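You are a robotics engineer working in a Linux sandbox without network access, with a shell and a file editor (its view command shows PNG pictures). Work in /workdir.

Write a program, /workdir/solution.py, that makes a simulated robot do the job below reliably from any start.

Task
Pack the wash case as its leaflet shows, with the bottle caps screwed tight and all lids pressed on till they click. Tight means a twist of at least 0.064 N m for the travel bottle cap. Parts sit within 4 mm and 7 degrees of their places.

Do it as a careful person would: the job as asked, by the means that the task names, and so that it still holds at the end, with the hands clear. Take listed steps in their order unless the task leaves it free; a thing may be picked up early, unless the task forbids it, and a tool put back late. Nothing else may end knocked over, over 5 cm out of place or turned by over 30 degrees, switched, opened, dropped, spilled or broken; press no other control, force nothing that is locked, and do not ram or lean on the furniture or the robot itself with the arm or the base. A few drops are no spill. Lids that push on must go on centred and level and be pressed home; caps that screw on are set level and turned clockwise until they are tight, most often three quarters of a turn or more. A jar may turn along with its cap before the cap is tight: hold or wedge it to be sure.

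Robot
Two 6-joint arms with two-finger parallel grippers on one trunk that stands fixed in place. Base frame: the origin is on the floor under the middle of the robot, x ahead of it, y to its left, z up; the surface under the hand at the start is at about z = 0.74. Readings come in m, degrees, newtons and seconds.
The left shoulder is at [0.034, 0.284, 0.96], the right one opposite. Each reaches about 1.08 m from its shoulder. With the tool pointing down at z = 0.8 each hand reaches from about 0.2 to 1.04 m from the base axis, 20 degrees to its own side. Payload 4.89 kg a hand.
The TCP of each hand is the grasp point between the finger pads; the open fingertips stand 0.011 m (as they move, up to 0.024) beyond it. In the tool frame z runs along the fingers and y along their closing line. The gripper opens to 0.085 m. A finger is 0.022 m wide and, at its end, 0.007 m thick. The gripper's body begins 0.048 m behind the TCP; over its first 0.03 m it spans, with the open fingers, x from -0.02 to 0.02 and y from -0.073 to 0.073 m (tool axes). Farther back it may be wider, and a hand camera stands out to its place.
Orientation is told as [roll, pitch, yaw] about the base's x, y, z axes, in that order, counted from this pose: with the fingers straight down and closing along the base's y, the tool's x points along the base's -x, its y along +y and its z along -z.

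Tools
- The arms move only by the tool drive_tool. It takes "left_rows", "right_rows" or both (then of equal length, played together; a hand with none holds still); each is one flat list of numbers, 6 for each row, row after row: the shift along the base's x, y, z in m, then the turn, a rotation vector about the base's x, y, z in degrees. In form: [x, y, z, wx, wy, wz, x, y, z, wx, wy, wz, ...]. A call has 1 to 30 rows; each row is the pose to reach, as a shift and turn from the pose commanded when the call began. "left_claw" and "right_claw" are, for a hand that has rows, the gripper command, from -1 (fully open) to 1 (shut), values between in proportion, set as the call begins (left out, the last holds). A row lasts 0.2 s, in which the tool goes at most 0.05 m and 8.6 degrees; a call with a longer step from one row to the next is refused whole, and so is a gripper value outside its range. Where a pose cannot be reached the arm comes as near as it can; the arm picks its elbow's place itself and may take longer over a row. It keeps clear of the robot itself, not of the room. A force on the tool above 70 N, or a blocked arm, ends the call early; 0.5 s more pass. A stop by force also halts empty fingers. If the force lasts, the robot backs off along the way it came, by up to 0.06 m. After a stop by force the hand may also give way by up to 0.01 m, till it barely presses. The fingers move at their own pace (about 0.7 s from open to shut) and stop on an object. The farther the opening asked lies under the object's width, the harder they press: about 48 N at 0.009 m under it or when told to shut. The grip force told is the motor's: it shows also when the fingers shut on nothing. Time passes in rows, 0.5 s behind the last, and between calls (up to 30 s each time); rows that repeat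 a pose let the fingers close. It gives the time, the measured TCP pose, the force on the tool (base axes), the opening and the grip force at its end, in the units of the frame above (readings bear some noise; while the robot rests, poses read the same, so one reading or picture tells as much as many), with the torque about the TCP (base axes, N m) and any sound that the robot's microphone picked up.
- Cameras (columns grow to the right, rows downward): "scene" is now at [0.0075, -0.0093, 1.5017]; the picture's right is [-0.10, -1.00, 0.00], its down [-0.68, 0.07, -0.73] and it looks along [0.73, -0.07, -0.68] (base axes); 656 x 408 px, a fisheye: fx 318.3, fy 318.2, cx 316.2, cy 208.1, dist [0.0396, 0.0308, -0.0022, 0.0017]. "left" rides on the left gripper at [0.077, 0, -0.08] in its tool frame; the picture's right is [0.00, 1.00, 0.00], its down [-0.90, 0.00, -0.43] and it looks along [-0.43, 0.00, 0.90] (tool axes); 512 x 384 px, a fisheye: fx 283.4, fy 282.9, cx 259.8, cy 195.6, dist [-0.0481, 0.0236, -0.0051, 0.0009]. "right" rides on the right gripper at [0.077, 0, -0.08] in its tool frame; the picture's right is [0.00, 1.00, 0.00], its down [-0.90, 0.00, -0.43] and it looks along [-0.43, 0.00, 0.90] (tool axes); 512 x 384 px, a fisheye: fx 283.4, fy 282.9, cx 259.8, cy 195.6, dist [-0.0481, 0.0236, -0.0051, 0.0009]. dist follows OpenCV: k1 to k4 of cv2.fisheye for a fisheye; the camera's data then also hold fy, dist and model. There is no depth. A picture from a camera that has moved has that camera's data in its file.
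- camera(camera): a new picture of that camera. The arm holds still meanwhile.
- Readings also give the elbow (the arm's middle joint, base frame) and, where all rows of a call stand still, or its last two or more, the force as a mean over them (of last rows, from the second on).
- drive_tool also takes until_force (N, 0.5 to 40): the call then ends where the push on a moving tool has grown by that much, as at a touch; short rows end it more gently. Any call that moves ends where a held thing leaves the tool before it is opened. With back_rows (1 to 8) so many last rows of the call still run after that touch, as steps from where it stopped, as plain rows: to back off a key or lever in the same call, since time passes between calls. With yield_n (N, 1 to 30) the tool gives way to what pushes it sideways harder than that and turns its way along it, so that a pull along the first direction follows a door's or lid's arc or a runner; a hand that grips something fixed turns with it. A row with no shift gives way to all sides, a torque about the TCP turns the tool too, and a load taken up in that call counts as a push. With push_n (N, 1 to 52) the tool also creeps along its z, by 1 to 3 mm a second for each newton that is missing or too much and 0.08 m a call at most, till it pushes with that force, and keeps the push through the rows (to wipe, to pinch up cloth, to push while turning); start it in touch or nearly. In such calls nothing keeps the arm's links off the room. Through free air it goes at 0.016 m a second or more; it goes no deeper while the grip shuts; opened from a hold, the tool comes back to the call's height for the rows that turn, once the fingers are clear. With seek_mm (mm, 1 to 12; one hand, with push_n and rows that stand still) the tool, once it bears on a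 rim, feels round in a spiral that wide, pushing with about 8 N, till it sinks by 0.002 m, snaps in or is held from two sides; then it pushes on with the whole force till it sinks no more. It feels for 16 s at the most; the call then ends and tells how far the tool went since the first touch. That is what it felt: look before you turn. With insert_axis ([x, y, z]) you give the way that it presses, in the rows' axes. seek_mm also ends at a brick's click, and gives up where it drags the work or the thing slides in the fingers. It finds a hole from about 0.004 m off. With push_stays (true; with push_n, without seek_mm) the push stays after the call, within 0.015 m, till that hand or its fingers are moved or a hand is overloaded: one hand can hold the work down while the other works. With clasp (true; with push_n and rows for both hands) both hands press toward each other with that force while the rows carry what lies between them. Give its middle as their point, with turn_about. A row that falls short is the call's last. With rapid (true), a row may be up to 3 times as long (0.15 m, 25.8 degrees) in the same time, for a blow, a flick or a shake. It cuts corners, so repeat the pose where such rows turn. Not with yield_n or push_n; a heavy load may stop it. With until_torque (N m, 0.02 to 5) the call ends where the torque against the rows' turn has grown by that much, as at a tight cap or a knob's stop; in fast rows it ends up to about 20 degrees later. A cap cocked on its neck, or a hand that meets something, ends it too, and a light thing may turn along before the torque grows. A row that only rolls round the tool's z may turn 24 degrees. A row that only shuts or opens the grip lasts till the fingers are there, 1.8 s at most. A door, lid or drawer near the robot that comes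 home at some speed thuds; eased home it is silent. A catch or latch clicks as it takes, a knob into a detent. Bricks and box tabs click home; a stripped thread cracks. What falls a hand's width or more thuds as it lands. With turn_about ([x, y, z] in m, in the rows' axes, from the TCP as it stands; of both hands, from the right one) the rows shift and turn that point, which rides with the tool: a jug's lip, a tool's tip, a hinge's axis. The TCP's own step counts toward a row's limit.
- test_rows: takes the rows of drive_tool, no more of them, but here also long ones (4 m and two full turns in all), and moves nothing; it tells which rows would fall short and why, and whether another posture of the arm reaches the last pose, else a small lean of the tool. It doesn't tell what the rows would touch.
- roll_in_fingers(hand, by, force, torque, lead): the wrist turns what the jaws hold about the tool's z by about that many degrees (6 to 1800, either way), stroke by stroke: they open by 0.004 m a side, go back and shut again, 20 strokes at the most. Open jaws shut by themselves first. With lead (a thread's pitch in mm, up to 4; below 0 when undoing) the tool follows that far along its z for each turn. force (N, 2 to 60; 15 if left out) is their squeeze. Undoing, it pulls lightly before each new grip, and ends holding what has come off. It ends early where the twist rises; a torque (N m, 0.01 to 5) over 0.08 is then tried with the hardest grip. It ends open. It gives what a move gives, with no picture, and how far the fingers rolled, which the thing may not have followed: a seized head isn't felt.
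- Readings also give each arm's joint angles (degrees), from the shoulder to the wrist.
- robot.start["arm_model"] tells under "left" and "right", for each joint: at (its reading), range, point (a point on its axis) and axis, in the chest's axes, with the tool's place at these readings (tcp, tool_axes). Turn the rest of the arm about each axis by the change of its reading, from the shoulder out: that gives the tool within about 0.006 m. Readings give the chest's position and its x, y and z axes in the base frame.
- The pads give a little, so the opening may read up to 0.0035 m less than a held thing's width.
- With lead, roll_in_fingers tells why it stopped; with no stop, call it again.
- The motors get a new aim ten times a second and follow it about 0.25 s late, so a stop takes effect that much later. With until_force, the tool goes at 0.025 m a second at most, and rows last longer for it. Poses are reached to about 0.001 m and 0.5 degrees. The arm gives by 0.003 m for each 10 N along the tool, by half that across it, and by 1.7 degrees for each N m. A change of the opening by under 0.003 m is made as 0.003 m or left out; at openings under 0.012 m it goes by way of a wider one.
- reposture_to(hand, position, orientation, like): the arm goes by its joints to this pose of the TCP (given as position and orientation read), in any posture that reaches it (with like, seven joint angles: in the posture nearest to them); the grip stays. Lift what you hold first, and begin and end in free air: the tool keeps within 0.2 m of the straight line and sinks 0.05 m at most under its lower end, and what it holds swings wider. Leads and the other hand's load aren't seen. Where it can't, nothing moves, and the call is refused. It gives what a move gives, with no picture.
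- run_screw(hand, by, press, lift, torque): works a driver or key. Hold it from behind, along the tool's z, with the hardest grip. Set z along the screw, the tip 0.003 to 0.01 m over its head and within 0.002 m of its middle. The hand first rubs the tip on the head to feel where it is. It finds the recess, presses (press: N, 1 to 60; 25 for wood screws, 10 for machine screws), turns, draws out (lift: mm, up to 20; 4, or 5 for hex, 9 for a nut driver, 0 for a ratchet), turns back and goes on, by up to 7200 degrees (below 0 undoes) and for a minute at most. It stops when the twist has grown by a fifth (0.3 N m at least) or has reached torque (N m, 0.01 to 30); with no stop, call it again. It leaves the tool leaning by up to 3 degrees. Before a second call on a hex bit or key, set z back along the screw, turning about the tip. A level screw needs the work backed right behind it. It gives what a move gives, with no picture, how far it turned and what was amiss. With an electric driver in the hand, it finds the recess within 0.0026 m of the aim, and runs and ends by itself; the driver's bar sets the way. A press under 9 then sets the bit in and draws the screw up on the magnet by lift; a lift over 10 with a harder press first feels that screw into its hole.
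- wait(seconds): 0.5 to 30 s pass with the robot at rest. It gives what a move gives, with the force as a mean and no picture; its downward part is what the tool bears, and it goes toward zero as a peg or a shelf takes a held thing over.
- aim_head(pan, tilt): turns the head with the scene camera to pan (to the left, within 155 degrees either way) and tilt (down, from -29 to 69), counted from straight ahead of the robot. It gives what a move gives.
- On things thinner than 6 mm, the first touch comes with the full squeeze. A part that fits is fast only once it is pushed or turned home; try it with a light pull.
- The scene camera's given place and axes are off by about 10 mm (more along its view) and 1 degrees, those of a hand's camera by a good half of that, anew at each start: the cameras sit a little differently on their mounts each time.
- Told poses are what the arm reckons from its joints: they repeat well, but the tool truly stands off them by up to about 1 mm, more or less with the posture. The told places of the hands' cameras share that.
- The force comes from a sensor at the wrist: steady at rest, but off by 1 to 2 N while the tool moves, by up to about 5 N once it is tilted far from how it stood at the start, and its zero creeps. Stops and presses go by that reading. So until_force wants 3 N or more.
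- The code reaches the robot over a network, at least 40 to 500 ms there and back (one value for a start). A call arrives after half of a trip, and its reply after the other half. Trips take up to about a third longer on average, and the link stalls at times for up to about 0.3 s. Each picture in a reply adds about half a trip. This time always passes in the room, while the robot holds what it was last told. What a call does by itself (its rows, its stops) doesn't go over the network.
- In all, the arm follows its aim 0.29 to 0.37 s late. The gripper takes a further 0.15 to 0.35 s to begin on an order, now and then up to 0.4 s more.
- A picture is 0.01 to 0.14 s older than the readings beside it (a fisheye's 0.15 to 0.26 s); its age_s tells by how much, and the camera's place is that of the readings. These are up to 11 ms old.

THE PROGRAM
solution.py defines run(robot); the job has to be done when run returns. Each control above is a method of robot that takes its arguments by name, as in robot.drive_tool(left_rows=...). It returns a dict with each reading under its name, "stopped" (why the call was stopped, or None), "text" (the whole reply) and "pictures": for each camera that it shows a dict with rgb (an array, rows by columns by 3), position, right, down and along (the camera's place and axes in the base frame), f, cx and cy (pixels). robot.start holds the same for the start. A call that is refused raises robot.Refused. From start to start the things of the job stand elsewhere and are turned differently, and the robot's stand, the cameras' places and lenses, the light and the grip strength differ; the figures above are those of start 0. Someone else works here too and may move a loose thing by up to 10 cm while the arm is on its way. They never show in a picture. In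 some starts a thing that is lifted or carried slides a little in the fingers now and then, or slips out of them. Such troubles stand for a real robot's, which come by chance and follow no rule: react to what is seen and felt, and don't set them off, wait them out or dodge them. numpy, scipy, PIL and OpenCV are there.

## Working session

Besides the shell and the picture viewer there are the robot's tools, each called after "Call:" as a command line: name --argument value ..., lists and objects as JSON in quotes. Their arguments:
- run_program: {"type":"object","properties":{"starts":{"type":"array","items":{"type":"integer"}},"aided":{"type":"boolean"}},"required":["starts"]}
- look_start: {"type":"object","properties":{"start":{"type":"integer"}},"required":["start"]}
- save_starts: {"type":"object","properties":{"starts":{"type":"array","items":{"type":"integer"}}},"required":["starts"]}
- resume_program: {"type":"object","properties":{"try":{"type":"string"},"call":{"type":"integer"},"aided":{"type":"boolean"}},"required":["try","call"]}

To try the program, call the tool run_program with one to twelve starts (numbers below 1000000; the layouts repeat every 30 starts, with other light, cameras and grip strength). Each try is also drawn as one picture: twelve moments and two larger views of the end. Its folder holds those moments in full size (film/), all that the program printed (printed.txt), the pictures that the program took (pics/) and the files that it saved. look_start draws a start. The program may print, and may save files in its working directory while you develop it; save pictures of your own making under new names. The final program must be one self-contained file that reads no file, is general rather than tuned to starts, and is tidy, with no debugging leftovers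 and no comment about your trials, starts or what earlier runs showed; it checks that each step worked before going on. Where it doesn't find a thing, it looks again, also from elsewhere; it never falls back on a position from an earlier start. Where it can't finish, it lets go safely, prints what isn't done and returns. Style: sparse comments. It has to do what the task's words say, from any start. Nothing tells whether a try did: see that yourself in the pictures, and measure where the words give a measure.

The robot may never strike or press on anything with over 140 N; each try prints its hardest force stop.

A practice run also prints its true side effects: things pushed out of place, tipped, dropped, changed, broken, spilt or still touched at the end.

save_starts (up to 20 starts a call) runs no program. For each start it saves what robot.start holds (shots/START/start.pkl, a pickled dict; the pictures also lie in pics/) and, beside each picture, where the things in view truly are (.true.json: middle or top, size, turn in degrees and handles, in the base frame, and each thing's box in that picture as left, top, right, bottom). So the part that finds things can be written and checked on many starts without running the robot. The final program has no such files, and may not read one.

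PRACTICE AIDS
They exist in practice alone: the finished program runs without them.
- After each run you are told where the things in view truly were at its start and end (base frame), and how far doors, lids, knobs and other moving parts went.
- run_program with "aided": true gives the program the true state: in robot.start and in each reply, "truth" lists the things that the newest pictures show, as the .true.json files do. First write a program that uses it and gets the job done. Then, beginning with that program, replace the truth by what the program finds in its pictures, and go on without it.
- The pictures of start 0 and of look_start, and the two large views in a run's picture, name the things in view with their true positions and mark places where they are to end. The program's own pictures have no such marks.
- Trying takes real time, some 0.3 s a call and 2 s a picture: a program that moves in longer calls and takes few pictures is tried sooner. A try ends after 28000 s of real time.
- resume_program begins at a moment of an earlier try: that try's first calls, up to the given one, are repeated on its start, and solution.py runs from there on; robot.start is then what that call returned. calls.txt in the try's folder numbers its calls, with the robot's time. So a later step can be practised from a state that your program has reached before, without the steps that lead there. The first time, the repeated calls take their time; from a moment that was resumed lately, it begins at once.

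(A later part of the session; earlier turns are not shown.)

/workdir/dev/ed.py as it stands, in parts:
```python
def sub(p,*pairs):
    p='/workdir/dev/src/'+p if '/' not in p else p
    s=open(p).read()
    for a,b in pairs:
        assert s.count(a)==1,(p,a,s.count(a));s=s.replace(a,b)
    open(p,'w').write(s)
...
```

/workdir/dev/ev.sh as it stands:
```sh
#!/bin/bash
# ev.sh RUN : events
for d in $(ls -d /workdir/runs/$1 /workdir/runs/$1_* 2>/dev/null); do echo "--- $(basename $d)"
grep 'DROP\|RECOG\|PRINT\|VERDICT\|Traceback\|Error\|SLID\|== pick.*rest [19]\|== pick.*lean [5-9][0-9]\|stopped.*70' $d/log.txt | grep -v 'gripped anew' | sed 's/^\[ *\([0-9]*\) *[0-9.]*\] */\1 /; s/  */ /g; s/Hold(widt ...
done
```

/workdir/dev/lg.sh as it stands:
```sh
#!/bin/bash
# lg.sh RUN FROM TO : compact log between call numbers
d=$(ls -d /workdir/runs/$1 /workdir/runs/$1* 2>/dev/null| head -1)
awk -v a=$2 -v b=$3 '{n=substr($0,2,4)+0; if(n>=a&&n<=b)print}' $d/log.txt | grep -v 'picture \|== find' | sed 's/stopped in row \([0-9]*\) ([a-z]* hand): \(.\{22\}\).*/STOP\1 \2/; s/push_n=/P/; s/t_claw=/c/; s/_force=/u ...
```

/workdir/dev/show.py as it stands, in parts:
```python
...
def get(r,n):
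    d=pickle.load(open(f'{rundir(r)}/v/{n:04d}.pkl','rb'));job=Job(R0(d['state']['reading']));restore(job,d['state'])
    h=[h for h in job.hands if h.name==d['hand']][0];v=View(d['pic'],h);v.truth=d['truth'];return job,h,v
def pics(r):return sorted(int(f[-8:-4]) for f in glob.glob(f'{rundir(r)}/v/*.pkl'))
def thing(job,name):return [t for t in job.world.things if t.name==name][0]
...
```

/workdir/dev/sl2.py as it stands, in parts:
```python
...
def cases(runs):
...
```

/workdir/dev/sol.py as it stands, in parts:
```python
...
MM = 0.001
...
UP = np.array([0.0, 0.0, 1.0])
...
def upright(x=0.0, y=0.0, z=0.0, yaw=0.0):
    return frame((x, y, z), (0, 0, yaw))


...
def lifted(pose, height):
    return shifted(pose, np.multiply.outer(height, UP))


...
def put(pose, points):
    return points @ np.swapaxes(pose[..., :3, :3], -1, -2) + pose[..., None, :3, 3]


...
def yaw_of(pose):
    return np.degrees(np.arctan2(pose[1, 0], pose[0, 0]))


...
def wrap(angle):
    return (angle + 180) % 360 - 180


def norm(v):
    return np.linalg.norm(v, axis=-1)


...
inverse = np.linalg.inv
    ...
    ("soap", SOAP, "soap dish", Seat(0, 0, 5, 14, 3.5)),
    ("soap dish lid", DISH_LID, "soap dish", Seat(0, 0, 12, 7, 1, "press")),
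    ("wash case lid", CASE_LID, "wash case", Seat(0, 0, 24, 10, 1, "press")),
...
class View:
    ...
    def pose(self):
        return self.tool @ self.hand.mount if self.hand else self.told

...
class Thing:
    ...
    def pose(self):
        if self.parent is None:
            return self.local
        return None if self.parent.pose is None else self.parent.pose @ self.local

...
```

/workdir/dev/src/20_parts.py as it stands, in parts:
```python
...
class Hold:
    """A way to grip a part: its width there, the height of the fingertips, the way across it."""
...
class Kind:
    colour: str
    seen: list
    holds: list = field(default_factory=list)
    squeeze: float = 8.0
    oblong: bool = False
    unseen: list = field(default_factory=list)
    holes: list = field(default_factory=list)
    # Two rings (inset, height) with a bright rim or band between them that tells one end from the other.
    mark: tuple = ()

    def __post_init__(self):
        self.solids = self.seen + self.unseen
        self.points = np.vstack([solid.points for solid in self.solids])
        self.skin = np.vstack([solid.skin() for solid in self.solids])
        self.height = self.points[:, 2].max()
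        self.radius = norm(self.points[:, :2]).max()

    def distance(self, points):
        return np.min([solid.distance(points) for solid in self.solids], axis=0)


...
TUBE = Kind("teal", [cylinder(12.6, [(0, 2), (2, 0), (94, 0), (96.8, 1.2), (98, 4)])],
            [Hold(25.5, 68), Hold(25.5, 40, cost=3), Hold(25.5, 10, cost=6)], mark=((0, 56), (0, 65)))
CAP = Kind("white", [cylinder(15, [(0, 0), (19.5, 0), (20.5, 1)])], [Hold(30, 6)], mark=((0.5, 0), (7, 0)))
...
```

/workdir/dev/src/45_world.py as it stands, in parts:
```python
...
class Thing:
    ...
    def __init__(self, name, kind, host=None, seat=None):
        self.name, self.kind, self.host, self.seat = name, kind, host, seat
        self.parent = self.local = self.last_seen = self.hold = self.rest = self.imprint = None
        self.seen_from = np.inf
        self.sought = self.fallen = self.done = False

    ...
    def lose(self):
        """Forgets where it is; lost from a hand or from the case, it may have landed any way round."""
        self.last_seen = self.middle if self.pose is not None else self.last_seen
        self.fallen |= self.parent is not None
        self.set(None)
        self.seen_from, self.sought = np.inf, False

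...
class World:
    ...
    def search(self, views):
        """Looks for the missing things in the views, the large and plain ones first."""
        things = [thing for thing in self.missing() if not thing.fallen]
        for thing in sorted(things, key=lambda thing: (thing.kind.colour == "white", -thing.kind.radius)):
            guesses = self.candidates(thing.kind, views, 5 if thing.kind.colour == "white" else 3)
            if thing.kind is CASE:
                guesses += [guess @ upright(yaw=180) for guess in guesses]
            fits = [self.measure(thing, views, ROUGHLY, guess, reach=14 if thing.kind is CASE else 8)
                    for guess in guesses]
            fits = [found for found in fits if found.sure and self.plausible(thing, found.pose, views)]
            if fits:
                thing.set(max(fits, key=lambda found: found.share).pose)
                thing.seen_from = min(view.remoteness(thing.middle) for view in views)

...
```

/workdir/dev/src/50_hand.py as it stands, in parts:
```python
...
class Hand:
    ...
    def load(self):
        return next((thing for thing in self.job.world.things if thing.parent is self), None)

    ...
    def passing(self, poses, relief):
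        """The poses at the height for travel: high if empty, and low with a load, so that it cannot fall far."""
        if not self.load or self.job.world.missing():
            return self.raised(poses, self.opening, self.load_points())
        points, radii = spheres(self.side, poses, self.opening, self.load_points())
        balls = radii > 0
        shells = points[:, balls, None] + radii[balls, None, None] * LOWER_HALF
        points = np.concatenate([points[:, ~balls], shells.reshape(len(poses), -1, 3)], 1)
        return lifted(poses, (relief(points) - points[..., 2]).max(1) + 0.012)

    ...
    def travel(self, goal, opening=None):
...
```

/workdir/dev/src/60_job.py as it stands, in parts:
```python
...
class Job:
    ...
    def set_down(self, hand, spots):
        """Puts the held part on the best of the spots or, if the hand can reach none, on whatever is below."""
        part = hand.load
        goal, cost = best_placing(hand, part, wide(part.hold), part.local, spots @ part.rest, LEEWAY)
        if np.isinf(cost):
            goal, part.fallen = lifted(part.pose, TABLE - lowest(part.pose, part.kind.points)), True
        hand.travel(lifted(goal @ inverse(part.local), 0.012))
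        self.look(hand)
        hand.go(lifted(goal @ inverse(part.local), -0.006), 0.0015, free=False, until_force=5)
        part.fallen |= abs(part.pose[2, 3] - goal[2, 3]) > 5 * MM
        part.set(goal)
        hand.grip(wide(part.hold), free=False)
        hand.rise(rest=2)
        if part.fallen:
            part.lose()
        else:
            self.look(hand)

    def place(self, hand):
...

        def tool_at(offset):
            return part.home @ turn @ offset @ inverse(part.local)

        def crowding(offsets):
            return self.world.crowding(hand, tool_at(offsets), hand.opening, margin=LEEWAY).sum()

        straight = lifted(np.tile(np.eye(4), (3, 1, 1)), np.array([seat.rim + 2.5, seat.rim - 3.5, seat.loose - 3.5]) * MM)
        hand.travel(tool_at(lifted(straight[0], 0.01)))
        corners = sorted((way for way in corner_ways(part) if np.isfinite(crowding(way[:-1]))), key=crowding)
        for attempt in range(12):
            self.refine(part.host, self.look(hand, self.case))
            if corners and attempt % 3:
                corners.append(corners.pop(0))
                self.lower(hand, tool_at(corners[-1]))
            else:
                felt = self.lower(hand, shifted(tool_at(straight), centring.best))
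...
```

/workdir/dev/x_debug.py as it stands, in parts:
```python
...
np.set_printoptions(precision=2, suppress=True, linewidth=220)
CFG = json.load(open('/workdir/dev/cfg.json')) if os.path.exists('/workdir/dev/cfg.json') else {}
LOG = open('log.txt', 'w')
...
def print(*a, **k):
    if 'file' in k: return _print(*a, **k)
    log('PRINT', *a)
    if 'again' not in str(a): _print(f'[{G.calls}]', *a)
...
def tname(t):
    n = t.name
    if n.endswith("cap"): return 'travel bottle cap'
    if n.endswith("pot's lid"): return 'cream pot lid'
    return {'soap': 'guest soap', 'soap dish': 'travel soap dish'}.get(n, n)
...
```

```bash
cd /workdir/dev; cat > /tmp/a.py <<'E'
import sys; sys.path.insert(0,'/workdir/dev')
from sl2 import *
import collections
D=collections.defaultdict(list)
for r,first,n,name,c,tilt,fresh in cases(['033']):
    if not fresh: continue
    job,h,v=get(r,n);t=h.load
    c0=put(t.local,UP[None]*t.kind.height/2)[0]*1e3
    j1,h1,v1=get(r,first);t1=thing(j1,name)
    u=min([u for u in v1.truth if u['name']==tname(t)],key=lambda u:norm(np.array(u['centre'])-h1.pose[:3,3]))
    cg=put(inverse(h1.pose),np.array([u['centre']]))[0]*1e3
    cb=put(inverse(h1.pose),put(t1.pose,UP[None]*t.kind.height/2))[0]*1e3
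    D[tname(t)].append(np.r_[cg-cb,cg-c0,c-c0])
    if name in('soap dish lid',):print(r,first,name,h.name,t.hold.aside,'true-before',np.round(cg-cb,1),'true-est at grip',np.round(cg-c0,1),'at place',np.round(c-c0,1))
for k,a in D.items():
    a=np.array(a);print(k,len(a),'med',np.round(np.median(a,0),1),'mad',np.round(np.median(abs(a-np.median(a,0)),0),1))
E
python3 /tmp/a.py; ./lg.sh 033_start27 464 600 ' [lr] n[0-9]\|errs\|give6' | cut -c1-150 | head -70
```

```text
033_start20 423 soap dish lid right 19 true-before [ 1.7  0.3 -0. ] true-est at grip [ 1.4 -0.1 -0. ] at place [ 2.  -0.2  0. ]
033_start22 461 soap dish lid right 19 true-before [ 1.7  0.4 -0.2] true-est at grip [ 1.8 -0.  -0.2] at place [ 2.3 -0.4  0. ]
033_start24 487 soap dish lid right -19 true-before [ 0.2 -0.3 -0.1] true-est at grip [ 0.1 -0.4 -0.2] at place [0.3 0.5 0.1]
033_start25 419 soap dish lid right 19 true-before [ 2.2 -0.   0.5] true-est at grip [1.8 0.4 0.4] at place [1.6 0.9 0.1]
033_start26 416 soap dish lid right -19 true-before [ 0.4  1.1 -0.2] true-est at grip [ 0.7  0.7 -0.2] at place [ 0.8  0.3 -0.4]
033_start27 491 soap dish lid right 19 true-before [ 1.7 -0.2  0.1] true-est at grip [ 3.3 -1.5  0.5] at place [ 2.2 -1.1 -0.1]
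033_start27 605 soap dish lid right -19 true-before [-0.2  1.1 -0.2] true-est at grip [ 0.2  0.2 -0.2] at place [-0.1 -1.2 -0. ]
033_start28 441 soap dish lid right -19 true-before [ 1.5  0.4 -0.2] true-est at grip [ 1.9  0.8 -0.2] at place [ 1.8  0.9 -0.4]
033_start29 530 soap dish lid right 19 true-before [ 0.1  0.3 -0.2] true-est at grip [ 0.1 -0.2 -0.2] at place [ 0.8 -0.2 -0.1]
033_start3 490 soap dish lid left 19 true-before [ 0.1 -0.3 -0.2] true-est at grip [ 0.1 -0.6 -0.2] at place [-0.  -0.8 -0.6]
033_start5 429 soap dish lid right -19 true-before [ 0.6  0.4 -0.2] true-est at grip [ 0.5  0.3 -0.2] at place [-0.3 -0.1 -0.5]
shampoo bottle 10 med [ 0.8 -0.1 -0.5  1.1  0.1 -0.5  0.7  0.  -0.1] mad [0.4 0.2 0.  0.4 0.3 0.  0.1 0.1 0.1]
shower gel bottle 10 med [ 0.5  0.1 -0.5  0.6  0.1 -0.5  0.6 -0.2  0.1] mad [0.2 0.4 0.  0.4 0.4 0.  0.2 0.2 0.3]
conditioner bottle 10 med [ 0.7  0.  -0.4  1.   0.2 -0.4  0.7  0.4 -0.1] mad [0.3 0.2 0.1 0.2 0.2 0.1 0.3 0.2 0.1]
travel bottle cap 30 med [0.1 0.1 0.3 0.2 0.1 0.3 0.5 0.1 0.5] mad [0.3 0.4 0.  0.3 0.2 0.  0.4 0.2 0.2]
toothbrush tube 13 med [ 0.1 -0.1  0.  -0.2  0.1  0.   0.2  0.2  0.3] mad [0.4 0.3 0.  0.3 0.3 0.  0.8 0.1 0.5]
day cream pot 10 med [ 0.5 -0.1 -0.1  0.7 -0.2 -0.1  0.6 -0.2  0.2] mad [0.2 0.5 0.  0.3 0.4 0.  0.4 0.2 0.2]
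night cream pot 10 med [ 1.  -0.2 -0.1  1.2 -0.3 -0.1  0.7  0.2 -0.1] mad [0.2 0.3 0.  0.3 0.3 0.  0.2 0.3 0.2]
cream pot lid 20 med [ 0.3  0.1  0.1  0.4 -0.2  0.1  0.4  0.1  0.4] mad [0.4 0.3 0.  0.3 0.3 0.  0.3 0.3 0.4]
travel soap dish 10 med [ 0.  -0.1  0.2 -0.  -0.2  0.2  0.2 -0.  -0.4] mad [0.3 0.3 0.  0.2 0.6 0.  0.2 0.3 0.3]
guest soap 10 med [-0.2  0.2 -0.   0.2  0.1 -0.   0.4 -0.3  0. ] mad [0.5 0.4 0.  0.2 0.2 0.  0.5 0.2 0.1]
soap dish lid 11 med [ 0.6  0.3 -0.2  0.7 -0.  -0.2  0.8 -0.2 -0.1] mad [0.7 0.4 0.  0.7 0.4 0.  0.9 0.6 0.2]
wash case lid 10 med [-1.2 -0.1  0.  -1.5 -0.3  0.  -1.5 -0.2 -0.1] mad [0.6 0.3 0.  0.4 0.2 0.  0.4 0.2 0.2]
464 fit soap dish give0.7 48/62=0.72 move [1.66 0.43 0.] [0. 0. -0.23]
464 == pick soap dish lid right Hold(width=80, tips=10, yaw=90, aside=19, cost=0.6) lean 18 rest 0 cost 2.2
474 PRINT the fingers did not take the soap dish lid as meant; trying again
480 fit soap dish give0.7 51/61=0.77 move [-1.28 0.29 0.] [0. 0. 0.3]
480 == pick soap dish lid right Hold(width=80, tips=10, yaw=90, aside=19, cost=0.6) lean 12 rest 0 cost 1.3
491 fit soap dish lid give1.0 57/77=0.70 move [2.27 0.05 0.] [-0. 0. 0.49]
491 == place right
494 fit soap dish give0.7 8/11=0.50 move [-0.27 -0.2 0.] [0. 0. -0.07]
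498 LOWER soap dish lid straight felt [0.2 0.1 5.7] height 5.8
500 fit soap dish give0.7 4/6=0.36 move [0. -0.08 0.] [0. 0. -0.12]
506 LOWER soap dish lid corner felt [-0.6 0.1 5.1] height 5.8
508 fit soap dish give0.7 3/6=0.27 move [0.3 -0.13 0.] [0. 0. -0.03]
514 LOWER soap dish lid corner felt [0.9 0.3 4.6] height 5.3
516 fit soap dish give0.7 4/7=0.33 move [-0.05 0.02 0.] [0. 0. -0.08]
520 LOWER soap dish lid straight felt [-0.5 1.1 5.1] height 5.1
522 SLID? [2.73 -0.02 -2.3] [-0. 1.5 -0.01]
522 fit soap dish give0.7 4/6=0.36 move [0.02 -0.09 0.] [0. 0. -0.08]
528 LOWER soap dish lid corner felt [-2. -0.5 12.5] height 9.0
530 fit soap dish give0.7 4/5=0.40 move [0.27 -0.05 0.] [0. 0. 0.02]
536 LOWER soap dish lid corner felt [1.1 1.5 12.] height 9.3
538 fit soap dish give0.7 4/6=0.36 move [0.2 -0.29 0.] [0. 0. -0.11]
542 LOWER soap dish lid straight felt [-0.1 -0.2 8.5] height 8.8
544 fit soap dish give0.7 3/6=0.27 move [0.22 -0.37 0.] [0. 0. -0.05]
551 LOWER soap dish lid corner felt [1.3 0. 2.5] height 3.6
553 fit soap dish give0.7 4/6=0.36 move [-0.05 0.16 0.] [0. 0. -0.08]
559 LOWER soap dish lid corner felt [-2.2 0.6 10.7] height 9.4
561 fit soap dish give0.7 3/5=0.30 move [0.27 0.13 0.] [0. 0. 0.09]
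566 LOWER soap dish lid straight felt [1.1 0.2 1.9] height 3.6
568 fit soap dish give0.7 5/6=0.45 move [0. 0.04 0.] [0. 0. -0.1]
574 LOWER soap dish lid corner felt [0. 1.3 12.6] height 8.9
576 fit soap dish give0.7 4/6=0.36 move [0.17 -0.35 0.] [0. 0. -0.08]
583 LOWER soap dish lid corner felt [0.1 -0.5 1.5] height 3.3
584 == set_down right 
588 SLID? [1.07 -0.01 -1.2] [0. -8.1 0.06]
592 PRINT the soap dish lid does not go in; trying again
595 fit soap dish give0.7 49/61=0.74 move [-0.11 0.23 0.] [0. 0. -0.33]
595 == pick soap dish lid right Hold(width=80, tips=10, yaw=90, aside=-19, cost=0.6) lean 12 rest 0 cost 1.3
```

```bash
cd /workdir/dev; cat > /tmp/e.py <<'E'
import sys; sys.path.insert(0,'/workdir/dev')
from ed import *
sub('20_parts.py',('''[Hold(25.5, 68), Hold(25.5, 40, cost=3), Hold(25.5, 10, cost=6)], mark=((0, 56), (0, 65)))''',
'''[Hold(25.5, 56), Hold(25.5, 68, cost=2), Hold(25.5, 36, cost=3), Hold(25.5, 10, cost=6)],
            headroom=22, mark=((0, 56), (0, 65)))'''),
('''    squeeze: float = 8.0
''','''    squeeze: float = 8.0
    headroom: float = 12.0
'''))
sub('50_hand.py',('''.max(1) + 0.012)''','''.max(1) + self.load.kind.headroom * MM)'''))
sub('60_job.py',('''hand.travel(tool_at(lifted(straight[0], 0.01)))''','''hand.travel(tool_at(lifted(straight[0], (part.kind.headroom - 2) * MM)))'''),
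('''hand.travel(lifted(goal @ inverse(part.local), 0.012))''','''hand.travel(lifted(goal @ inverse(part.local), part.kind.headroom * MM))'''))
sub('45_world.py',('''        self.parent = self.local = self.last_seen = self.hold = self.rest = self.imprint = None
''','''        self.parent = self.local = self.last_seen = self.last_yaw = self.hold = self.rest = self.imprint = None
'''),
('''        self.last_seen = self.middle if self.pose is not None else self.last_seen
''','''        if self.pose is not None:
            self.last_seen, self.last_yaw = self.middle, yaw_of(self.pose)
'''),
('''                guesses += [guess @ upright(yaw=180) for guess in guesses]
''','''                guesses += [guess @ upright(yaw=180) for guess in guesses]
                guesses = [guess for guess in guesses
                           if thing.last_yaw is None or abs(wrap(yaw_of(guess) - thing.last_yaw)) < 90]
'''))
E
python3 /tmp/e.py; echo '{"drop":0.35,"seed":3,"span":[0.2,1.1]}' > cfg.json; ./build.sh x_debug.py x_drop.py; python3 t11.py 1 9 14 20 27 | cut -c1-110
```

```text
1  l42 l6 l24 l0[l0:320] l18[l0:320] l6[r0:330] l12 l0 l0 l0[l0] l0[l0] l0c l0 r0b[r0] r0[r0] 7
9  l12 l6 l30 l12[l-12:140] l0[l0:320] l0[l0:320] l36 l24 l0 l6[l0] l0[l0] l6c r0 r0b[r0] r-6[r0] 6
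14  l6 l12 l18 l24[l0:320] l12[l-12:140] l12[l-18:120] r18 l0 l24 l0[l0] l36[l0] l0c r-6 r0c[r6] r42[l6] 8
20  l18 l36c l6 l18[r0:330] l6[r0:330] l0[l0:330] l0 l30 l0 l12[l12] l0[l0] l6c l0 r0b[r0] r0[r0] 7
27  l0 l0 l18 l0[l0:330] l0[l0:320] l18[l0:330] l0 l12 l6 r0[r0] l6[l6] l0c l0 r0b[r-6] r0[r0] 7
```

Call:
run_program --starts '[0,1,2,4,6,7,8,9]' --aided true

```text
start 0: the program ran to its end; ended at 1554 s after 741 calls; force stops 0; side effects: none; picture: runs/034_start0/film.png
truly, at the start (base frame, m): wash case middle [0.785, -0.006, 0.757], turned -90.0 degrees; shampoo bottle middle [0.778, 0.37, 0.781], turned 18.0 degrees; shower gel bottle middle [0.663, 0.305, 0.781], turned 177.0 degrees; conditioner bottle middle [0.791, 0.211, 0.781], turned -25.0 degrees; day cream pot middle [0.904, -0.062, 0.754], turned 149.0 degrees; night cream pot middle [0.629, 0.149, 0.754], turned 4.0 degrees; toothbrush tube middle [0.881, 0.166, 0.789], turned 10.0 degrees; travel soap dish middle [0.648, -0.125, 0.749], turned -36.0 degrees; guest soap middle [0.759, -0.184, 0.752], turned -28.0 degrees; travel bottle cap middle [0.87, 0.24, 0.75], turned 54.0 degrees; travel bottle cap middle [0.677, 0.41, 0.75], turned -146.0 degrees; travel bottle cap middle [0.966, 0.27, 0.75], turned -97.0 degrees; cream pot lid middle [0.651, -0.002, 0.748], turned 0.0 degrees; cream pot lid middle [0.735, 0.291, 0.748], turned -94.0 degrees; soap dish lid middle [0.641, -0.458, 0.751], turned 145.0 degrees; wash case lid middle [0.831, -0.367, 0.797], turned 104.0 degrees
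truly, at the end (base frame, m): wash case middle [0.786, -0.008, 0.757], turned -91.0 degrees; shampoo bottle middle [0.819, 0.066, 0.789], turned -43.0 degrees; shower gel bottle middle [0.819, 0.014, 0.789], turned 86.0 degrees; conditioner bottle middle [0.818, -0.039, 0.789], turned 93.0 degrees; day cream pot middle [0.756, 0.067, 0.779], turned -2.0 degrees; night cream pot middle [0.756, 0.013, 0.779], turned 54.0 degrees; toothbrush tube middle [0.817, -0.087, 0.794], turned 48.0 degrees; travel soap dish middle [0.755, -0.061, 0.775], turned -91.0 degrees; travel bottle cap middle [0.819, 0.066, 0.828], turned 104.0 degrees; travel bottle cap middle [0.818, -0.039, 0.828], turned 5.0 degrees; travel bottle cap middle [0.819, 0.014, 0.828], turned 22.0 degrees; cream pot lid middle [0.756, 0.067, 0.795], turned 29.0 degrees; cream pot lid middle [0.756, 0.013, 0.795], turned -41.0 degrees; soap dish lid middle [0.755, -0.061, 0.789], turned 89.0 degrees; wash case lid middle [0.786, -0.008, 0.821], turned -91.0 degrees
[740] The wash case is packed and shut.
time 1553.8 calls 740 cpu 152 VERDICT BAD soap:unseen caps [541, 540, 540]

start 1: the program ran to its end; ended at 1966 s after 741 calls; force stops 0; side effects: none; picture: runs/034_start1/film.png
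truly, at the start (base frame, m): wash case middle [0.803, -0.017, 0.757], turned -88.0 degrees; shampoo bottle middle [0.779, 0.493, 0.781], turned -119.0 degrees; shower gel bottle middle [0.734, 0.331, 0.781], turned 17.0 degrees; conditioner bottle middle [0.888, 0.427, 0.781], turned -66.0 degrees; day cream pot middle [0.673, 0.202, 0.754], turned 75.0 degrees; night cream pot middle [0.673, 0.119, 0.754], turned -64.0 degrees; toothbrush tube middle [0.836, 0.164, 0.789], turned 74.0 degrees; travel soap dish middle [0.656, -0.052, 0.749], turned -19.0 degrees; guest soap middle [0.618, -0.213, 0.752], turned 66.0 degrees; travel bottle cap middle [0.862, 0.252, 0.75], turned 95.0 degrees; travel bottle cap middle [0.669, 0.396, 0.75], turned -85.0 degrees; travel bottle cap middle [0.927, 0.276, 0.75], turned 50.0 degrees; cream pot lid middle [0.648, 0.282, 0.748], turned -157.0 degrees; cream pot lid middle [0.771, 0.184, 0.748], turned 168.0 degrees; soap dish lid middle [0.644, -0.347, 0.751], turned -21.0 degrees; wash case lid middle [0.872, -0.374, 0.797], turned -137.0 degrees
truly, at the end (base frame, m): wash case middle [0.806, -0.019, 0.757], turned -88.0 degrees; shampoo bottle middle [0.835, 0.056, 0.789], turned -177.0 degrees; shower gel bottle middle [0.838, 0.004, 0.789], turned 81.0 degrees; conditioner bottle middle [0.841, -0.048, 0.789], turned 103.0 degrees; day cream pot middle [0.773, 0.053, 0.779], turned 36.0 degrees; night cream pot middle [0.775, -0.002, 0.779], turned -12.0 degrees; toothbrush tube middle [0.842, -0.097, 0.794], turned 64.0 degrees; travel soap dish middle [0.778, -0.074, 0.775], turned -88.0 degrees; guest soap middle [0.778, -0.075, 0.783], turned 92.0 degrees; travel bottle cap middle [0.841, -0.048, 0.828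], turned 21.0 degrees; travel bottle cap middle [0.835, 0.056, 0.828], turned 56.0 degrees; cream pot lid middle [0.773, 0.053, 0.795], turned 107.0 degrees; cream pot lid middle [0.775, -0.002, 0.795], turned 100.0 degrees; soap dish lid middle [0.778, -0.074, 0.789], turned 92.0 degrees; wash case lid middle [0.806, -0.019, 0.821], turned 92.0 degrees
[740] The wash case is packed and shut.
time 1965.0 calls 740 cpu 111 VERDICT ok caps [540, 540, 539]

start 2: the program ran to its end; ended at 1664 s after 703 calls; force stops 0; side effects: none; picture: runs/034_start2/film.png
truly, at the start (base frame, m): wash case middle [0.73, 0.145, 0.757], turned 147.0 degrees; shampoo bottle middle [0.666, 0.555, 0.781], turned 101.0 degrees; shower gel bottle middle [0.907, 0.181, 0.781], turned 62.0 degrees; conditioner bottle middle [0.838, 0.376, 0.781], turned 24.0 degrees; day cream pot middle [0.83, 0.451, 0.754], turned 24.0 degrees; night cream pot middle [0.774, 0.525, 0.754], turned 76.0 degrees; toothbrush tube middle [0.716, 0.305, 0.789], turned -166.0 degrees; travel soap dish middle [0.864, -0.054, 0.749], turned 107.0 degrees; guest soap middle [0.718, -0.06, 0.752], turned -179.0 degrees; travel bottle cap middle [0.952, 0.383, 0.75], turned 27.0 degrees; travel bottle cap middle [0.887, 0.524, 0.75], turned -33.0 degrees; travel bottle cap middle [0.782, 0.314, 0.75], turned 38.0 degrees; cream pot lid middle [0.732, 0.402, 0.748], turned 154.0 degrees; cream pot lid middle [0.642, 0.306, 0.748], turned 91.0 degrees; soap dish lid middle [0.72, -0.367, 0.751], turned 149.0 degrees; wash case lid middle [0.821, -0.205, 0.797], turned 175.0 degrees
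truly, at the end (base frame, m): wash case middle [0.734, 0.147, 0.757], turned 146.0 degrees; shampoo bottle middle [0.778, 0.079, 0.789], turned -116.0 degrees; shower gel bottle middle [0.735, 0.108, 0.789], turned -22.0 degrees; conditioner bottle middle [0.691, 0.138, 0.789], turned 29.0 degrees; day cream pot middle [0.813, 0.131, 0.779], turned 77.0 degrees; night cream pot middle [0.767, 0.161, 0.779], turned -110.0 degrees; toothbrush tube middle [0.65, 0.165, 0.794], turned -114.0 degrees; travel soap dish middle [0.706, 0.204, 0.775], turned 146.0 degrees; guest soap middle [0.706, 0.205, 0.783], turned -34.0 degrees; travel bottle cap middle [0.778, 0.079, 0.828], turned 162.0 degrees; travel bottle cap middle [0.735, 0.108, 0.828], turned -10.0 degrees; travel bottle cap middle [0.691, 0.138, 0.828], turned -125.0 degrees; cream pot lid middle [0.767, 0.161, 0.795], turned 69.0 degrees; cream pot lid middle [0.813, 0.131, 0.795], turned 127.0 degrees; soap dish lid middle [0.706, 0.204, 0.789], turned 145.0 degrees; wash case lid middle [0.734, 0.147, 0.821], turned -34.0 degrees
[702] The wash case is packed and shut.
time 1663.6 calls 702 cpu 96 VERDICT ok caps [540, 540, 537]

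start 4: the program ran to its end; ended at 1462 s after 715 calls; force stops 0; side effects: none; picture: runs/034_start4/film.png
truly, at the start (base frame, m): wash case middle [0.786, 0.02, 0.757], turned -88.0 degrees; shampoo bottle middle [0.918, 0.301, 0.781], turned 109.0 degrees; shower gel bottle middle [0.866, 0.398, 0.781], turned -44.0 degrees; conditioner bottle middle [0.835, 0.303, 0.781], turned 153.0 degrees; day cream pot middle [0.665, -0.039, 0.754], turned 140.0 degrees; night cream pot middle [0.866, 0.222, 0.754], turned 93.0 degrees; toothbrush tube middle [0.684, 0.243, 0.789], turned 22.0 degrees; travel soap dish middle [0.7, -0.156, 0.749], turned -79.0 degrees; guest soap middle [0.64, -0.259, 0.752], turned 4.0 degrees; travel bottle cap middle [0.994, 0.395, 0.75], turned 96.0 degrees; travel bottle cap middle [0.701, 0.42, 0.75], turned 168.0 degrees; travel bottle cap middle [0.905, 0.086, 0.75], turned -58.0 degrees; cream pot lid middle [0.631, 0.144, 0.748], turned 151.0 degrees; cream pot lid middle [0.735, 0.352, 0.748], turned 15.0 degrees; soap dish lid middle [0.828, -0.169, 0.751], turned 62.0 degrees; wash case lid middle [0.854, -0.349, 0.797], turned -1.0 degrees
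truly, at the end (base frame, m): wash case middle [0.788, 0.02, 0.757], turned -88.0 degrees; shampoo bottle middle [0.818, 0.095, 0.789], turned 143.0 degrees; shower gel bottle middle [0.82, 0.043, 0.789], turned -109.0 degrees; conditioner bottle middle [0.821, -0.009, 0.789], turned 59.0 degrees; day cream pot middle [0.754, 0.093, 0.779], turned 85.0 degrees; night cream pot middle [0.756, 0.038, 0.779], turned 134.0 degrees; toothbrush tube middle [0.822, -0.057, 0.794], turned 133.0 degrees; travel soap dish middle [0.7, -0.156, 0.749], turned -79.0 degrees; guest soap middle [0.64, -0.259, 0.752], turned 4.0 degrees; travel bottle cap middle [0.821, -0.009, 0.828], turned -1.0 degrees; travel bottle cap middle [0.82, 0.043, 0.828], turned -17.0 degrees; travel bottle cap middle [0.818, 0.095, 0.828], turned -123.0 degrees; cream pot lid middle [0.631, 0.144, 0.748], turned 151.0 degrees; cream pot lid middle [0.735, 0.352, 0.748], turned 15.0 degrees; soap dish lid middle [0.828, -0.169, 0.751], turned 62.0 degrees; wash case lid middle [0.854, -0.349, 0.797], turned -1.0 degrees
[712] Stopped: the fingers did not take the night cream pot as meant.
[714] Not done: night cream pot, day cream pot's lid, night cream pot's lid, soap dish, soap, soap dish lid, wash case lid.
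time 1461.7 calls 714 cpu 101 VERDICT BAD day cream pot's lid:[-123.3   50.9  -47.2] night cream pot's lid:[-125.3  106.   -47.2] soap dish:[ -58.8 -120.8  -26.2] soap:[-118.8 -223.8  -31. ] caps [540, 540, 540]

start 6: the program ran to its end; ended at 1893 s after 772 calls; force stops 0; side effects: none; picture: runs/034_start6/film.png
truly, at the start (base frame, m): wash case middle [0.796, -0.003, 0.757], turned -90.0 degrees; shampoo bottle middle [0.91, -0.007, 0.781], turned -110.0 degrees; shower gel bottle middle [0.85, 0.408, 0.781], turned -99.0 degrees; conditioner bottle middle [0.814, 0.218, 0.781], turned -85.0 degrees; day cream pot middle [0.911, 0.295, 0.754], turned 34.0 degrees; night cream pot middle [0.696, 0.199, 0.754], turned 26.0 degrees; toothbrush tube middle [0.693, 0.29, 0.789], turned -27.0 degrees; travel soap dish middle [0.649, 0.046, 0.749], turned -1.0 degrees; guest soap middle [0.637, -0.086, 0.752], turned -25.0 degrees; travel bottle cap middle [0.628, 0.247, 0.75], turned 66.0 degrees; travel bottle cap middle [0.779, 0.159, 0.75], turned 36.0 degrees; travel bottle cap middle [0.898, 0.14, 0.75], turned 13.0 degrees; cream pot lid middle [0.902, 0.205, 0.748], turned 160.0 degrees; cream pot lid middle [0.633, 0.398, 0.748], turned -64.0 degrees; soap dish lid middle [0.892, -0.2, 0.751], turned -106.0 degrees; wash case lid middle [0.795, -0.389, 0.797], turned 157.0 degrees
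truly, at the end (base frame, m): wash case middle [0.798, -0.004, 0.757], turned -91.0 degrees; shampoo bottle middle [0.831, 0.07, 0.789], turned -179.0 degrees; shower gel bottle middle [0.831, 0.018, 0.789], turned -143.0 degrees; conditioner bottle middle [0.83, -0.034, 0.789], turned 16.0 degrees; day cream pot middle [0.768, 0.07, 0.779], turned -71.0 degrees; night cream pot middle [0.767, 0.015, 0.779], turned -11.0 degrees; toothbrush tube middle [0.829, -0.083, 0.794], turned -82.0 degrees; travel soap dish middle [0.767, -0.057, 0.775], turned -91.0 degrees; guest soap middle [0.765, -0.056, 0.783], turned -90.0 degrees; travel bottle cap middle [0.83, -0.034, 0.828], turned 7.0 degrees; travel bottle cap middle [0.831, 0.018, 0.828], turned 82.0 degrees; travel bottle cap middle [0.831, 0.07, 0.828], turned 128.0 degrees; cream pot lid middle [0.768, 0.07, 0.795], turned 99.0 degrees; cream pot lid middle [0.767, 0.015, 0.795], turned -105.0 degrees; soap dish lid middle [0.767, -0.057, 0.789], turned -91.0 degrees; wash case lid middle [0.798, -0.004, 0.821], turned 89.0 degrees
[771] The wash case is packed and shut.
time 1892.7 calls 771 cpu 109 VERDICT ok caps [539, 540, 540]

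start 7: the program ran to its end; ended at 1513 s after 701 calls; force stops 0; side effects: none; picture: runs/034_start7/film.png
truly, at the start (base frame, m): wash case middle [0.809, -0.009, 0.757], turned -90.0 degrees; shampoo bottle middle [0.973, 0.367, 0.781], turned -173.0 degrees; shower gel bottle middle [0.881, 0.198, 0.781], turned 176.0 degrees; conditioner bottle middle [0.659, 0.287, 0.781], turned -83.0 degrees; day cream pot middle [0.762, 0.381, 0.754], turned 97.0 degrees; night cream pot middle [0.663, 0.11, 0.754], turned -35.0 degrees; toothbrush tube middle [0.7, 0.188, 0.789], turned -112.0 degrees; travel soap dish middle [0.684, -0.035, 0.749], turned 77.0 degrees; guest soap middle [0.676, -0.323, 0.752], turned -89.0 degrees; travel bottle cap middle [0.763, 0.251, 0.75], turned -168.0 degrees; travel bottle cap middle [0.966, 0.297, 0.75], turned -46.0 degrees; travel bottle cap middle [0.598, 0.193, 0.75], turned -60.0 degrees; cream pot lid middle [0.781, 0.155, 0.748], turned -99.0 degrees; cream pot lid middle [0.839, 0.327, 0.748], turned -177.0 degrees; soap dish lid middle [0.687, -0.45, 0.751], turned 34.0 degrees; wash case lid middle [0.819, -0.262, 0.797], turned -85.0 degrees
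truly, at the end (base frame, m): wash case middle [0.811, -0.008, 0.757], turned -91.0 degrees; shampoo bottle middle [0.845, 0.066, 0.789], turned 33.0 degrees; shower gel bottle middle [0.844, 0.013, 0.789], turned 9.0 degrees; conditioner bottle middle [0.843, -0.038, 0.789], turned 8.0 degrees; day cream pot middle [0.781, 0.066, 0.779], turned 25.0 degrees; night cream pot middle [0.781, 0.011, 0.779], turned -16.0 degrees; toothbrush tube middle [0.842, -0.088, 0.794], turned 157.0 degrees; travel soap dish middle [0.685, -0.036, 0.749], turned 77.0 degrees; guest soap middle [0.676, -0.323, 0.752], turned -89.0 degrees; travel bottle cap middle [0.844, 0.013, 0.828], turned -152.0 degrees; travel bottle cap middle [0.845, 0.066, 0.828], turned -136.0 degrees; travel bottle cap middle [0.843, -0.038, 0.828], turned -116.0 degrees; cream pot lid middle [0.781, 0.011, 0.795], turned 30.0 degrees; cream pot lid middle [0.781, 0.066, 0.795], turned -127.0 degrees; soap dish lid middle [0.687, -0.45, 0.751], turned 34.0 degrees; wash case lid middle [0.819, -0.262, 0.797], turned -85.0 degrees
[698] Stopped: the fingers did not take the soap dish as meant.
[700] Not done: soap dish, soap, soap dish lid, wash case lid.
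time 1513.2 calls 700 cpu 94 VERDICT BAD soap dish:[-94.   25.5 -26.2] soap:[-103.  -261.5  -31. ] soap dish lid:[ -92.  -388.5  -37.8] wash case lid:[   8. -254.  -24.] caps [541, 539, 540]

start 8: the program ran to its end; ended at 1628 s after 783 calls; force stops 0; side effects: none; picture: runs/034_start8/film.png
truly, at the start (base frame, m): wash case middle [0.797, 0.034, 0.757], turned 168.0 degrees; shampoo bottle middle [0.96, 0.294, 0.781], turned 71.0 degrees; shower gel bottle middle [0.675, 0.482, 0.781], turned -143.0 degrees; conditioner bottle middle [0.797, 0.393, 0.781], turned 162.0 degrees; day cream pot middle [0.72, 0.18, 0.754], turned -170.0 degrees; night cream pot middle [0.7, 0.377, 0.754], turned 40.0 degrees; toothbrush tube middle [0.883, 0.192, 0.789], turned 40.0 degrees; travel soap dish middle [0.834, -0.141, 0.749], turned -166.0 degrees; guest soap middle [0.742, -0.134, 0.752], turned 95.0 degrees; travel bottle cap middle [0.882, 0.302, 0.75], turned -101.0 degrees; travel bottle cap middle [0.698, 0.284, 0.75], turned -35.0 degrees; travel bottle cap middle [0.818, 0.233, 0.75], turned -23.0 degrees; cream pot lid middle [0.665, -0.106, 0.748], turned -36.0 degrees; cream pot lid middle [0.615, 0.319, 0.748], turned -156.0 degrees; soap dish lid middle [0.687, -0.293, 0.751], turned -89.0 degrees; wash case lid middle [0.837, -0.378, 0.797], turned -77.0 degrees
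truly, at the end (base frame, m): wash case middle [0.797, 0.036, 0.757], turned 169.0 degrees; shampoo bottle middle [0.863, -0.009, 0.789], turned 45.0 degrees; shower gel bottle middle [0.812, 0.001, 0.789], turned 156.0 degrees; conditioner bottle middle [0.761, 0.011, 0.789], turned 89.0 degrees; day cream pot middle [0.875, 0.051, 0.779], turned 142.0 degrees; night cream pot middle [0.822, 0.063, 0.779], turned 131.0 degrees; toothbrush tube middle [0.713, 0.019, 0.794], turned -1.0 degrees; travel soap dish middle [0.75, 0.076, 0.775], turned 169.0 degrees; guest soap middle [0.748, 0.076, 0.783], turned -10.0 degrees; travel bottle cap middle [0.761, 0.011, 0.828], turned 96.0 degrees; travel bottle cap middle [0.863, -0.009, 0.828], turned -91.0 degrees; travel bottle cap middle [0.812, 0.001, 0.828], turned -56.0 degrees; cream pot lid middle [0.875, 0.051, 0.795], turned 93.0 degrees; cream pot lid middle [0.822, 0.063, 0.795], turned -156.0 degrees; soap dish lid middle [0.75, 0.076, 0.789], turned -11.0 degrees; wash case lid middle [0.797, 0.036, 0.821], turned 169.0 degrees
[782] The wash case is packed and shut.
time 1627.3 calls 782 cpu 113 VERDICT ok caps [539, 539, 540]

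start 9: the program ran to its end; ended at 1669 s after 728 calls; force stops 0; side effects: none; picture: runs/034_start9/film.png
truly, at the start (base frame, m): wash case middle [0.812, 0.047, 0.757], turned 180.0 degrees; shampoo bottle middle [0.863, 0.217, 0.781], turned 55.0 degrees; shower gel bottle middle [0.777, 0.339, 0.781], turned -119.0 degrees; conditioner bottle middle [0.737, 0.446, 0.781], turned 153.0 degrees; day cream pot middle [0.817, 0.412, 0.754], turned -68.0 degrees; night cream pot middle [0.647, 0.001, 0.754], turned 127.0 degrees; toothbrush tube middle [0.633, 0.464, 0.789], turned 64.0 degrees; travel soap dish middle [0.623, -0.213, 0.749], turned -76.0 degrees; guest soap middle [0.711, -0.224, 0.752], turned -50.0 degrees; travel bottle cap middle [0.885, 0.376, 0.75], turned 44.0 degrees; travel bottle cap middle [0.895, 0.157, 0.75], turned -100.0 degrees; travel bottle cap middle [0.7, 0.182, 0.75], turned 4.0 degrees; cream pot lid middle [0.668, 0.334, 0.748], turned 148.0 degrees; cream pot lid middle [0.765, 0.276, 0.748], turned 176.0 degrees; soap dish lid middle [0.677, -0.431, 0.751], turned -173.0 degrees; wash case lid middle [0.866, -0.329, 0.797], turned 87.0 degrees
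truly, at the end (base frame, m): wash case middle [0.813, 0.046, 0.757], turned 180.0 degrees; shampoo bottle middle [0.887, 0.014, 0.789], turned 165.0 degrees; shower gel bottle middle [0.834, 0.014, 0.789], turned 158.0 degrees; conditioner bottle middle [0.783, 0.014, 0.789], turned 78.0 degrees; night cream pot middle [0.833, 0.078, 0.779], turned 86.0 degrees; toothbrush tube middle [0.734, 0.015, 0.794], turned -6.0 degrees; travel soap dish middle [0.76, 0.078, 0.775], turned 180.0 degrees; guest soap middle [0.762, 0.079, 0.783], turned 180.0 degrees; travel bottle cap middle [0.887, 0.014, 0.828], turned 44.0 degrees; travel bottle cap middle [0.783, 0.014, 0.828], turned -25.0 degrees; travel bottle cap middle [0.834, 0.014, 0.828], turned -143.0 degrees; cream pot lid middle [0.887, 0.076, 0.795], turned -63.0 degrees; cream pot lid middle [0.833, 0.078, 0.795], turned 5.0 degrees; soap dish lid middle [0.677, -0.431, 0.751], turned -173.0 degrees; wash case lid middle [0.866, -0.329, 0.797], turned 87.0 degrees
[726] Stopped: the soap is not to be found.
[727] Not done: soap, soap dish lid, wash case lid.
time 1668.8 calls 727 cpu 71 VERDICT BAD day cream pot:unseen soap:[3.1 1.9 0. ] soap dish lid:[ -81.9 -508.1  -37.8] wash case lid:[  53. -375.  -24.] caps [540, 540, 540]
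```

```bash
cd /workdir/dev; ./ev.sh 034 | cut -c1-700
```

```text
--- 034_start0
85 DROP conditioner bottle height 12 
227 DROP conditioner bottle's cap height 12 
465 DROP soap height 12 | 513 soap dish lid has moved 
571 DROP wash case lid height 70 | 589 R True 4 lean 26 err [ 1.46 0.98 -0.55 0.41] False t 25 | 622 R False 4 t 0 | 630 R False 4 t 0 | 645 R False 4 t 0 | 659 R False 4 t 0 | 675 R False 4 t 0 | 684 R False 4 t 0 | 740 PRINT The wash case is packed and shut. | 740 VERDICT BAD soap:unseen caps [541, 540, 540] | 
--- 034_start1
88 DROP conditioner bottle height 45 | 108 R True 4 lean 0 err [-0.14 -0.04 0.27] True t 0 
410 DROP day cream pot's lid height 12 
618 DROP wash case lid height 115 | 636 R True 4 lean 17 err [ 1.07 0.66 -1.41 0.08] True t 16 | 684 SLID? [5.75 0.01 7.62] [-0. 1.95 -0. ] | 693 wash case lid does not go in | 706 fingers did not take the wash case lid as meant | 740 PRINT The wash case is packed and shut. | 740 VERDICT ok caps [540, 540, 539] | 
--- 034_start2
150 DROP shower gel bottle's cap height 12 
227 DROP conditioner bottle's cap height 35 
308 DROP toothbrush tube height 22 
363 DROP day cream pot height 11 
501 DROP soap dish height 13 
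558 DROP soap height 12 | 702 PRINT The wash case is packed and shut. | 702 VERDICT ok caps [540, 540, 537] | 
--- 034_start4
84 DROP conditioner bottle height 46 | 103 R True 4 lean 0 err [-0.73 -0.47 0.69] True t 0 | 114 fingers did not take the conditioner bottle as meant | 131 R True 4 lean 0 err [0.09 0.54 0.67] True t 0 
198 DROP shampoo bottle's cap height 11 
325 DROP conditioner bottle's cap height 12 
424 DROP day cream pot height 46 | 443 R True 4 lean 179 err None False truth None None | 443 pick left 42,11.5 lean 150 rest 90 cost 41.1 | 477 R True 4 lean 91 err [-0.19 0.04 -0.76] False t 90 | 477 pick left 42,11.5 lean 60 rest 0 cost 11.6 
545 DROP night cream pot height 64 | 564 R True 4 lean 7 err [-0.31 0.33 0.16] True t 0 | 575 fingers did not take the night cream pot as meant | 592 R True 4 lean 22 err [-0.04 0.02 0.47] True t 0 | 603 fingers did not take the night cream pot as meant | 620 R True 4 lean 9 err [ 0.7 0.52 -0.34] True t 0 | 630 fingers did not take the night cream pot as meant | 647 R True 4 lean 23 err [-0.37 -0.19 0.61] True t 0 | 657 fingers did not take the night cream pot as meant | 674 R True 4 lean 21 err [-0.48 -0.16 0.31] True t 0 | 685 fingers did not take the night cream pot as meant | 702 R True 4 lean 23 err [0.14 0.02 0.49] True t 0 | 712 PRINT Stopped: the fingers did not take the night cream 
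--- 034_start6
108 DROP shampoo bottle's cap height 14 
237 DROP conditioner bottle's cap height 12 
315 DROP toothbrush tube height 21 | 334 R True 4 lean 90 err [-0.32 0.44 0.4 ] False t 90 | 334 pick left 25.5,56 lean 60 rest 0 cost 12.8 
402 DROP day cream pot height 13 
456 DROP night cream pot height 46 | 475 R True 4 lean 90 err [-0.64 -0.06 0.24] False t 90 
688 DROP wash case lid height 114 | 706 R True 4 lean 5 err [-1.23 0.24 -1.31 -0.06] True t 4 | 771 PRINT The wash case is packed and shut. | 771 VERDICT ok caps [539, 540, 540] | 
--- 034_start7
40 DROP shampoo bottle height 12 
95 DROP shower gel bottle height 46 | 114 R True 4 lean 76 err [-0.01 -0.38 0.05] True t 76 | 114 pick left 36,42 lean 60 rest 0 cost 11.3 
182 DROP conditioner bottle height 46 | 202 R True 4 lean 90 err [-0.09 -0.18 -0.5 ] True t 90 | 202 pick right 21,72.5 lean 60 rest 0 cost 19.6 
272 DROP shampoo bottle's cap height 12 
349 DROP shower gel bottle's cap height 12 | 618 fingers did not take the soap dish as meant | 634 fingers did not take the soap dish as meant | 650 fingers did not take the soap dish as meant | 666 fingers did not take the soap dish as meant | 682 fingers did not take the soap dish as meant | 698 PRINT Stopped: the fingers did not take the soap dish as meant. | 700 PRINT Not done: soap dish, soap, soap dish lid, wash case lid. | 700 VERDICT BAD soap dish:[-94. 25.5 -26.2] soap:[-103. -261.5 -31. ] soap dish lid:[ -92. -388.5 -37.8] wash  | 
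--- 034_start8
156 DROP shower gel bottle's cap height 12 
233 DROP conditioner bottle's cap height 46 | 253 R True 4 lean 2 err [-0.44 -0.07 0.38] True t 0 | 264 fingers did not take the conditioner bottle's cap as meant | 281 R True 4 lean 3 err [-0.1 0.23 0.21] True t 0 
390 DROP day cream pot height 46 | 410 R True 4 lean 3 err [-0.94 0.65 0.76] True t 0 | 422 fingers did not take the day cream pot as meant | 439 R True 4 lean 5 err [-0.04 0.47 0.61] True t 0 
614 DROP soap height 12 
669 DROP soap dish lid height 20 
734 DROP wash case lid height 107 | 782 PRINT The wash case is packed and shut. | 782 VERDICT ok caps [539, 539, 540] | 
--- 034_start9
62 DROP shower gel bottle height 12 | 145 SLID? [ 0.59 -0.01 5.58] [-0. -6. -0.01] 
441 DROP soap height 56 | 491 soap is not to be found | 538 soap is not to be found | 585 soap is not to be found | 632 soap is not to be found | 679 soap is not to be found | 726 PRINT Stopped: the soap is not to be found. | 727 PRINT Not done: soap, soap dish lid, wash case lid. | 727 VERDICT BAD day cream pot:unseen soap:[3.1 1.9 0. ] soap dish lid:[ -81.9 -508.1 -37.8] wash case lid:[ 53 | 
```

```bash
cd /workdir/dev; ./lg.sh 034_start7 603 620 'give6\|give1.0' | cut -c1-170; grep 'fit soap dish give1.0' ../runs/034_start7/log.txt | head -30 | cut -c15-110 | awk '{print $5, $7, $8, $9}' | tr '\n' ';'; python3 show.py 034_start7 613 615 2>/dev/null || python3 -c "
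from show import *
print([n for n in pics('034_start7') if 603<n<620])"
```

```text
603 l n6 d[0. 0. 0.] w[0. 0. 0.] P32 -> p [780.7 10.8 826.9] o [0.4 0.2 -150.4] F [-7.1 4.9 31.3] T [0.06, 0.34, -0.02] g0.0/24 heard: snap
604 l n4 d[0. 0. 35.] w[0. -0. 0.] -> p [780.3 10.3 844.2] o [0.2 0.1 -150.4] F [0.6 0.4 -0.1] T [-0.05, 0.06, -0.02] g0.0/26 
604 ######## pack soap dish cpu 81
605 l n3 d[0. 0. 48.08] w[0. 0. 0.] -> p [780.4 10.2 892.5] o [0.2 0.1 -150.4] F [0.4 0.4 -0.2] T [-0.04, 0.03, 0.0] g0.0/27 
606 l n25 d[-19.75 -71.69 -12.24] w[-8.06 -1.81 149.67] c-1 -> p [760.4 -61.1 880.3] o [-0.1 -6.3 -0.8] F [0.7 0.5 0.1] T [-0.05, 0.06, 0.0] g85.1/0 
607 errs wash case:[-0.33 -0.26 -0. 0.39]
607 fit wash case give0.7 98/104=0.90 move [-0. 0.02 -0.] [0. 0. 0.]
607 == pick soap dish left Hold(width=73.5, tips=11.5, yaw=90, aside=18, cost=0.6) lean 6 rest 0 cost 0.8
608 l n8 d[-94.87 30.01 -0.06] w[0.04 0.09 -11.95] c-1 -> p [665.6 -31. 880.1] o [-0.3 -5.9 -12.8] F [1.1 0.5 0.3] T [-0.05, 0.14, -0.01] g85.1/0 
609 errs wash case:[-0.33 -0.24 -0. 0.39]
610 l n1 d[0.55 -0.02 0.] w[0.08 -0.05 -0.11] -> p [666.4 -31.2 879.9] o [-0.3 -5.9 -12.8] F [0.7 0.6 0.4] T [-0.07, 0.07, -0.03] g85.1/0 
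611 l n22 d[-0.06 -0.01 -97.44] w[0.08 -0.05 0.02] uf7 -> p [665.9 -31.1 783.1] o [-0.3 -5.9 -12.8] F [0.7 0.5 0.5] T [-0.05, 0.09, -0.01] g85.1/0 
612 errs wash case:[-0.33 -0.24 -0. 0.39]
613 l n1 d[-0.14 -0.14 0.] w[0.08 -0.05 0.12] -> p [665.8 -31.3 783.3] o [0.2 -6.3 -12.9] F [0.3 0.8 0.3] T [-0.1, 0.02, -0.01] g85.1/0 
614 l n6 d[0.05 -0.01 -15.08] w[-0.04 0.1 0.07] uf7 -> p [666.1 -31.5 767.8] o [0.2 -6.3 -12.9] F [1.1 0.3 0.8] T [-0.03, 0.15, -0.01] g85.1/0 
615 errs wash case:[-0.33 -0.24 -0. 0.39]
616 l n5 d[0. 0. 0.] w[0. 0. 0.] c-0.541 -> p [666.1 -31.3 768.7] o [0. -6. -12.5] F [0.8 1.3 3.2] T [-0.19, 0.16, -0.02] g73.0/24 
618 l n5 d[0. 0. 0.] w[0. 0. 0.] c-1 -> p [666. -31.5 767.8] o [0. -6. -12.5] F [0.6 0.2 0.5] T [-0.01, 0.08, -0.01] g84.8/0 
618 PRINT the fingers did not take the soap dish as meant; trying again
619 l n6 d[0. 0. 112.37] w[-0. 0. 0.] -> p [665.7 -31.5 879.9] o [0. -6. -12.5] F [0.5 0.3 -0.3] T [-0.03, 0.04, -0.03] g84.8/0 
620 l n9 d[28.31 -11.23 77.89] w[2.48 5.56 -23.48] -> p [694. -42.2 958.2] o [0. -0.1 -36.] F [0.3 0.5 -0.1] T [-0.05, 0.03, -0.02] g84.8/0 
43/74=0.54 [-0.04 -0.12 0.;43/75=0.54 [-0.04 0.09 0.;45/75=0.56 [0.29 0.07 0.;43/76=0.53 [-0.27 0.2 0.;41/75=0.51 [0.24 0.18 0.;40/69=0.54 [ 0.43 -0.08;[607, 609, 612, 615, 617]
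```

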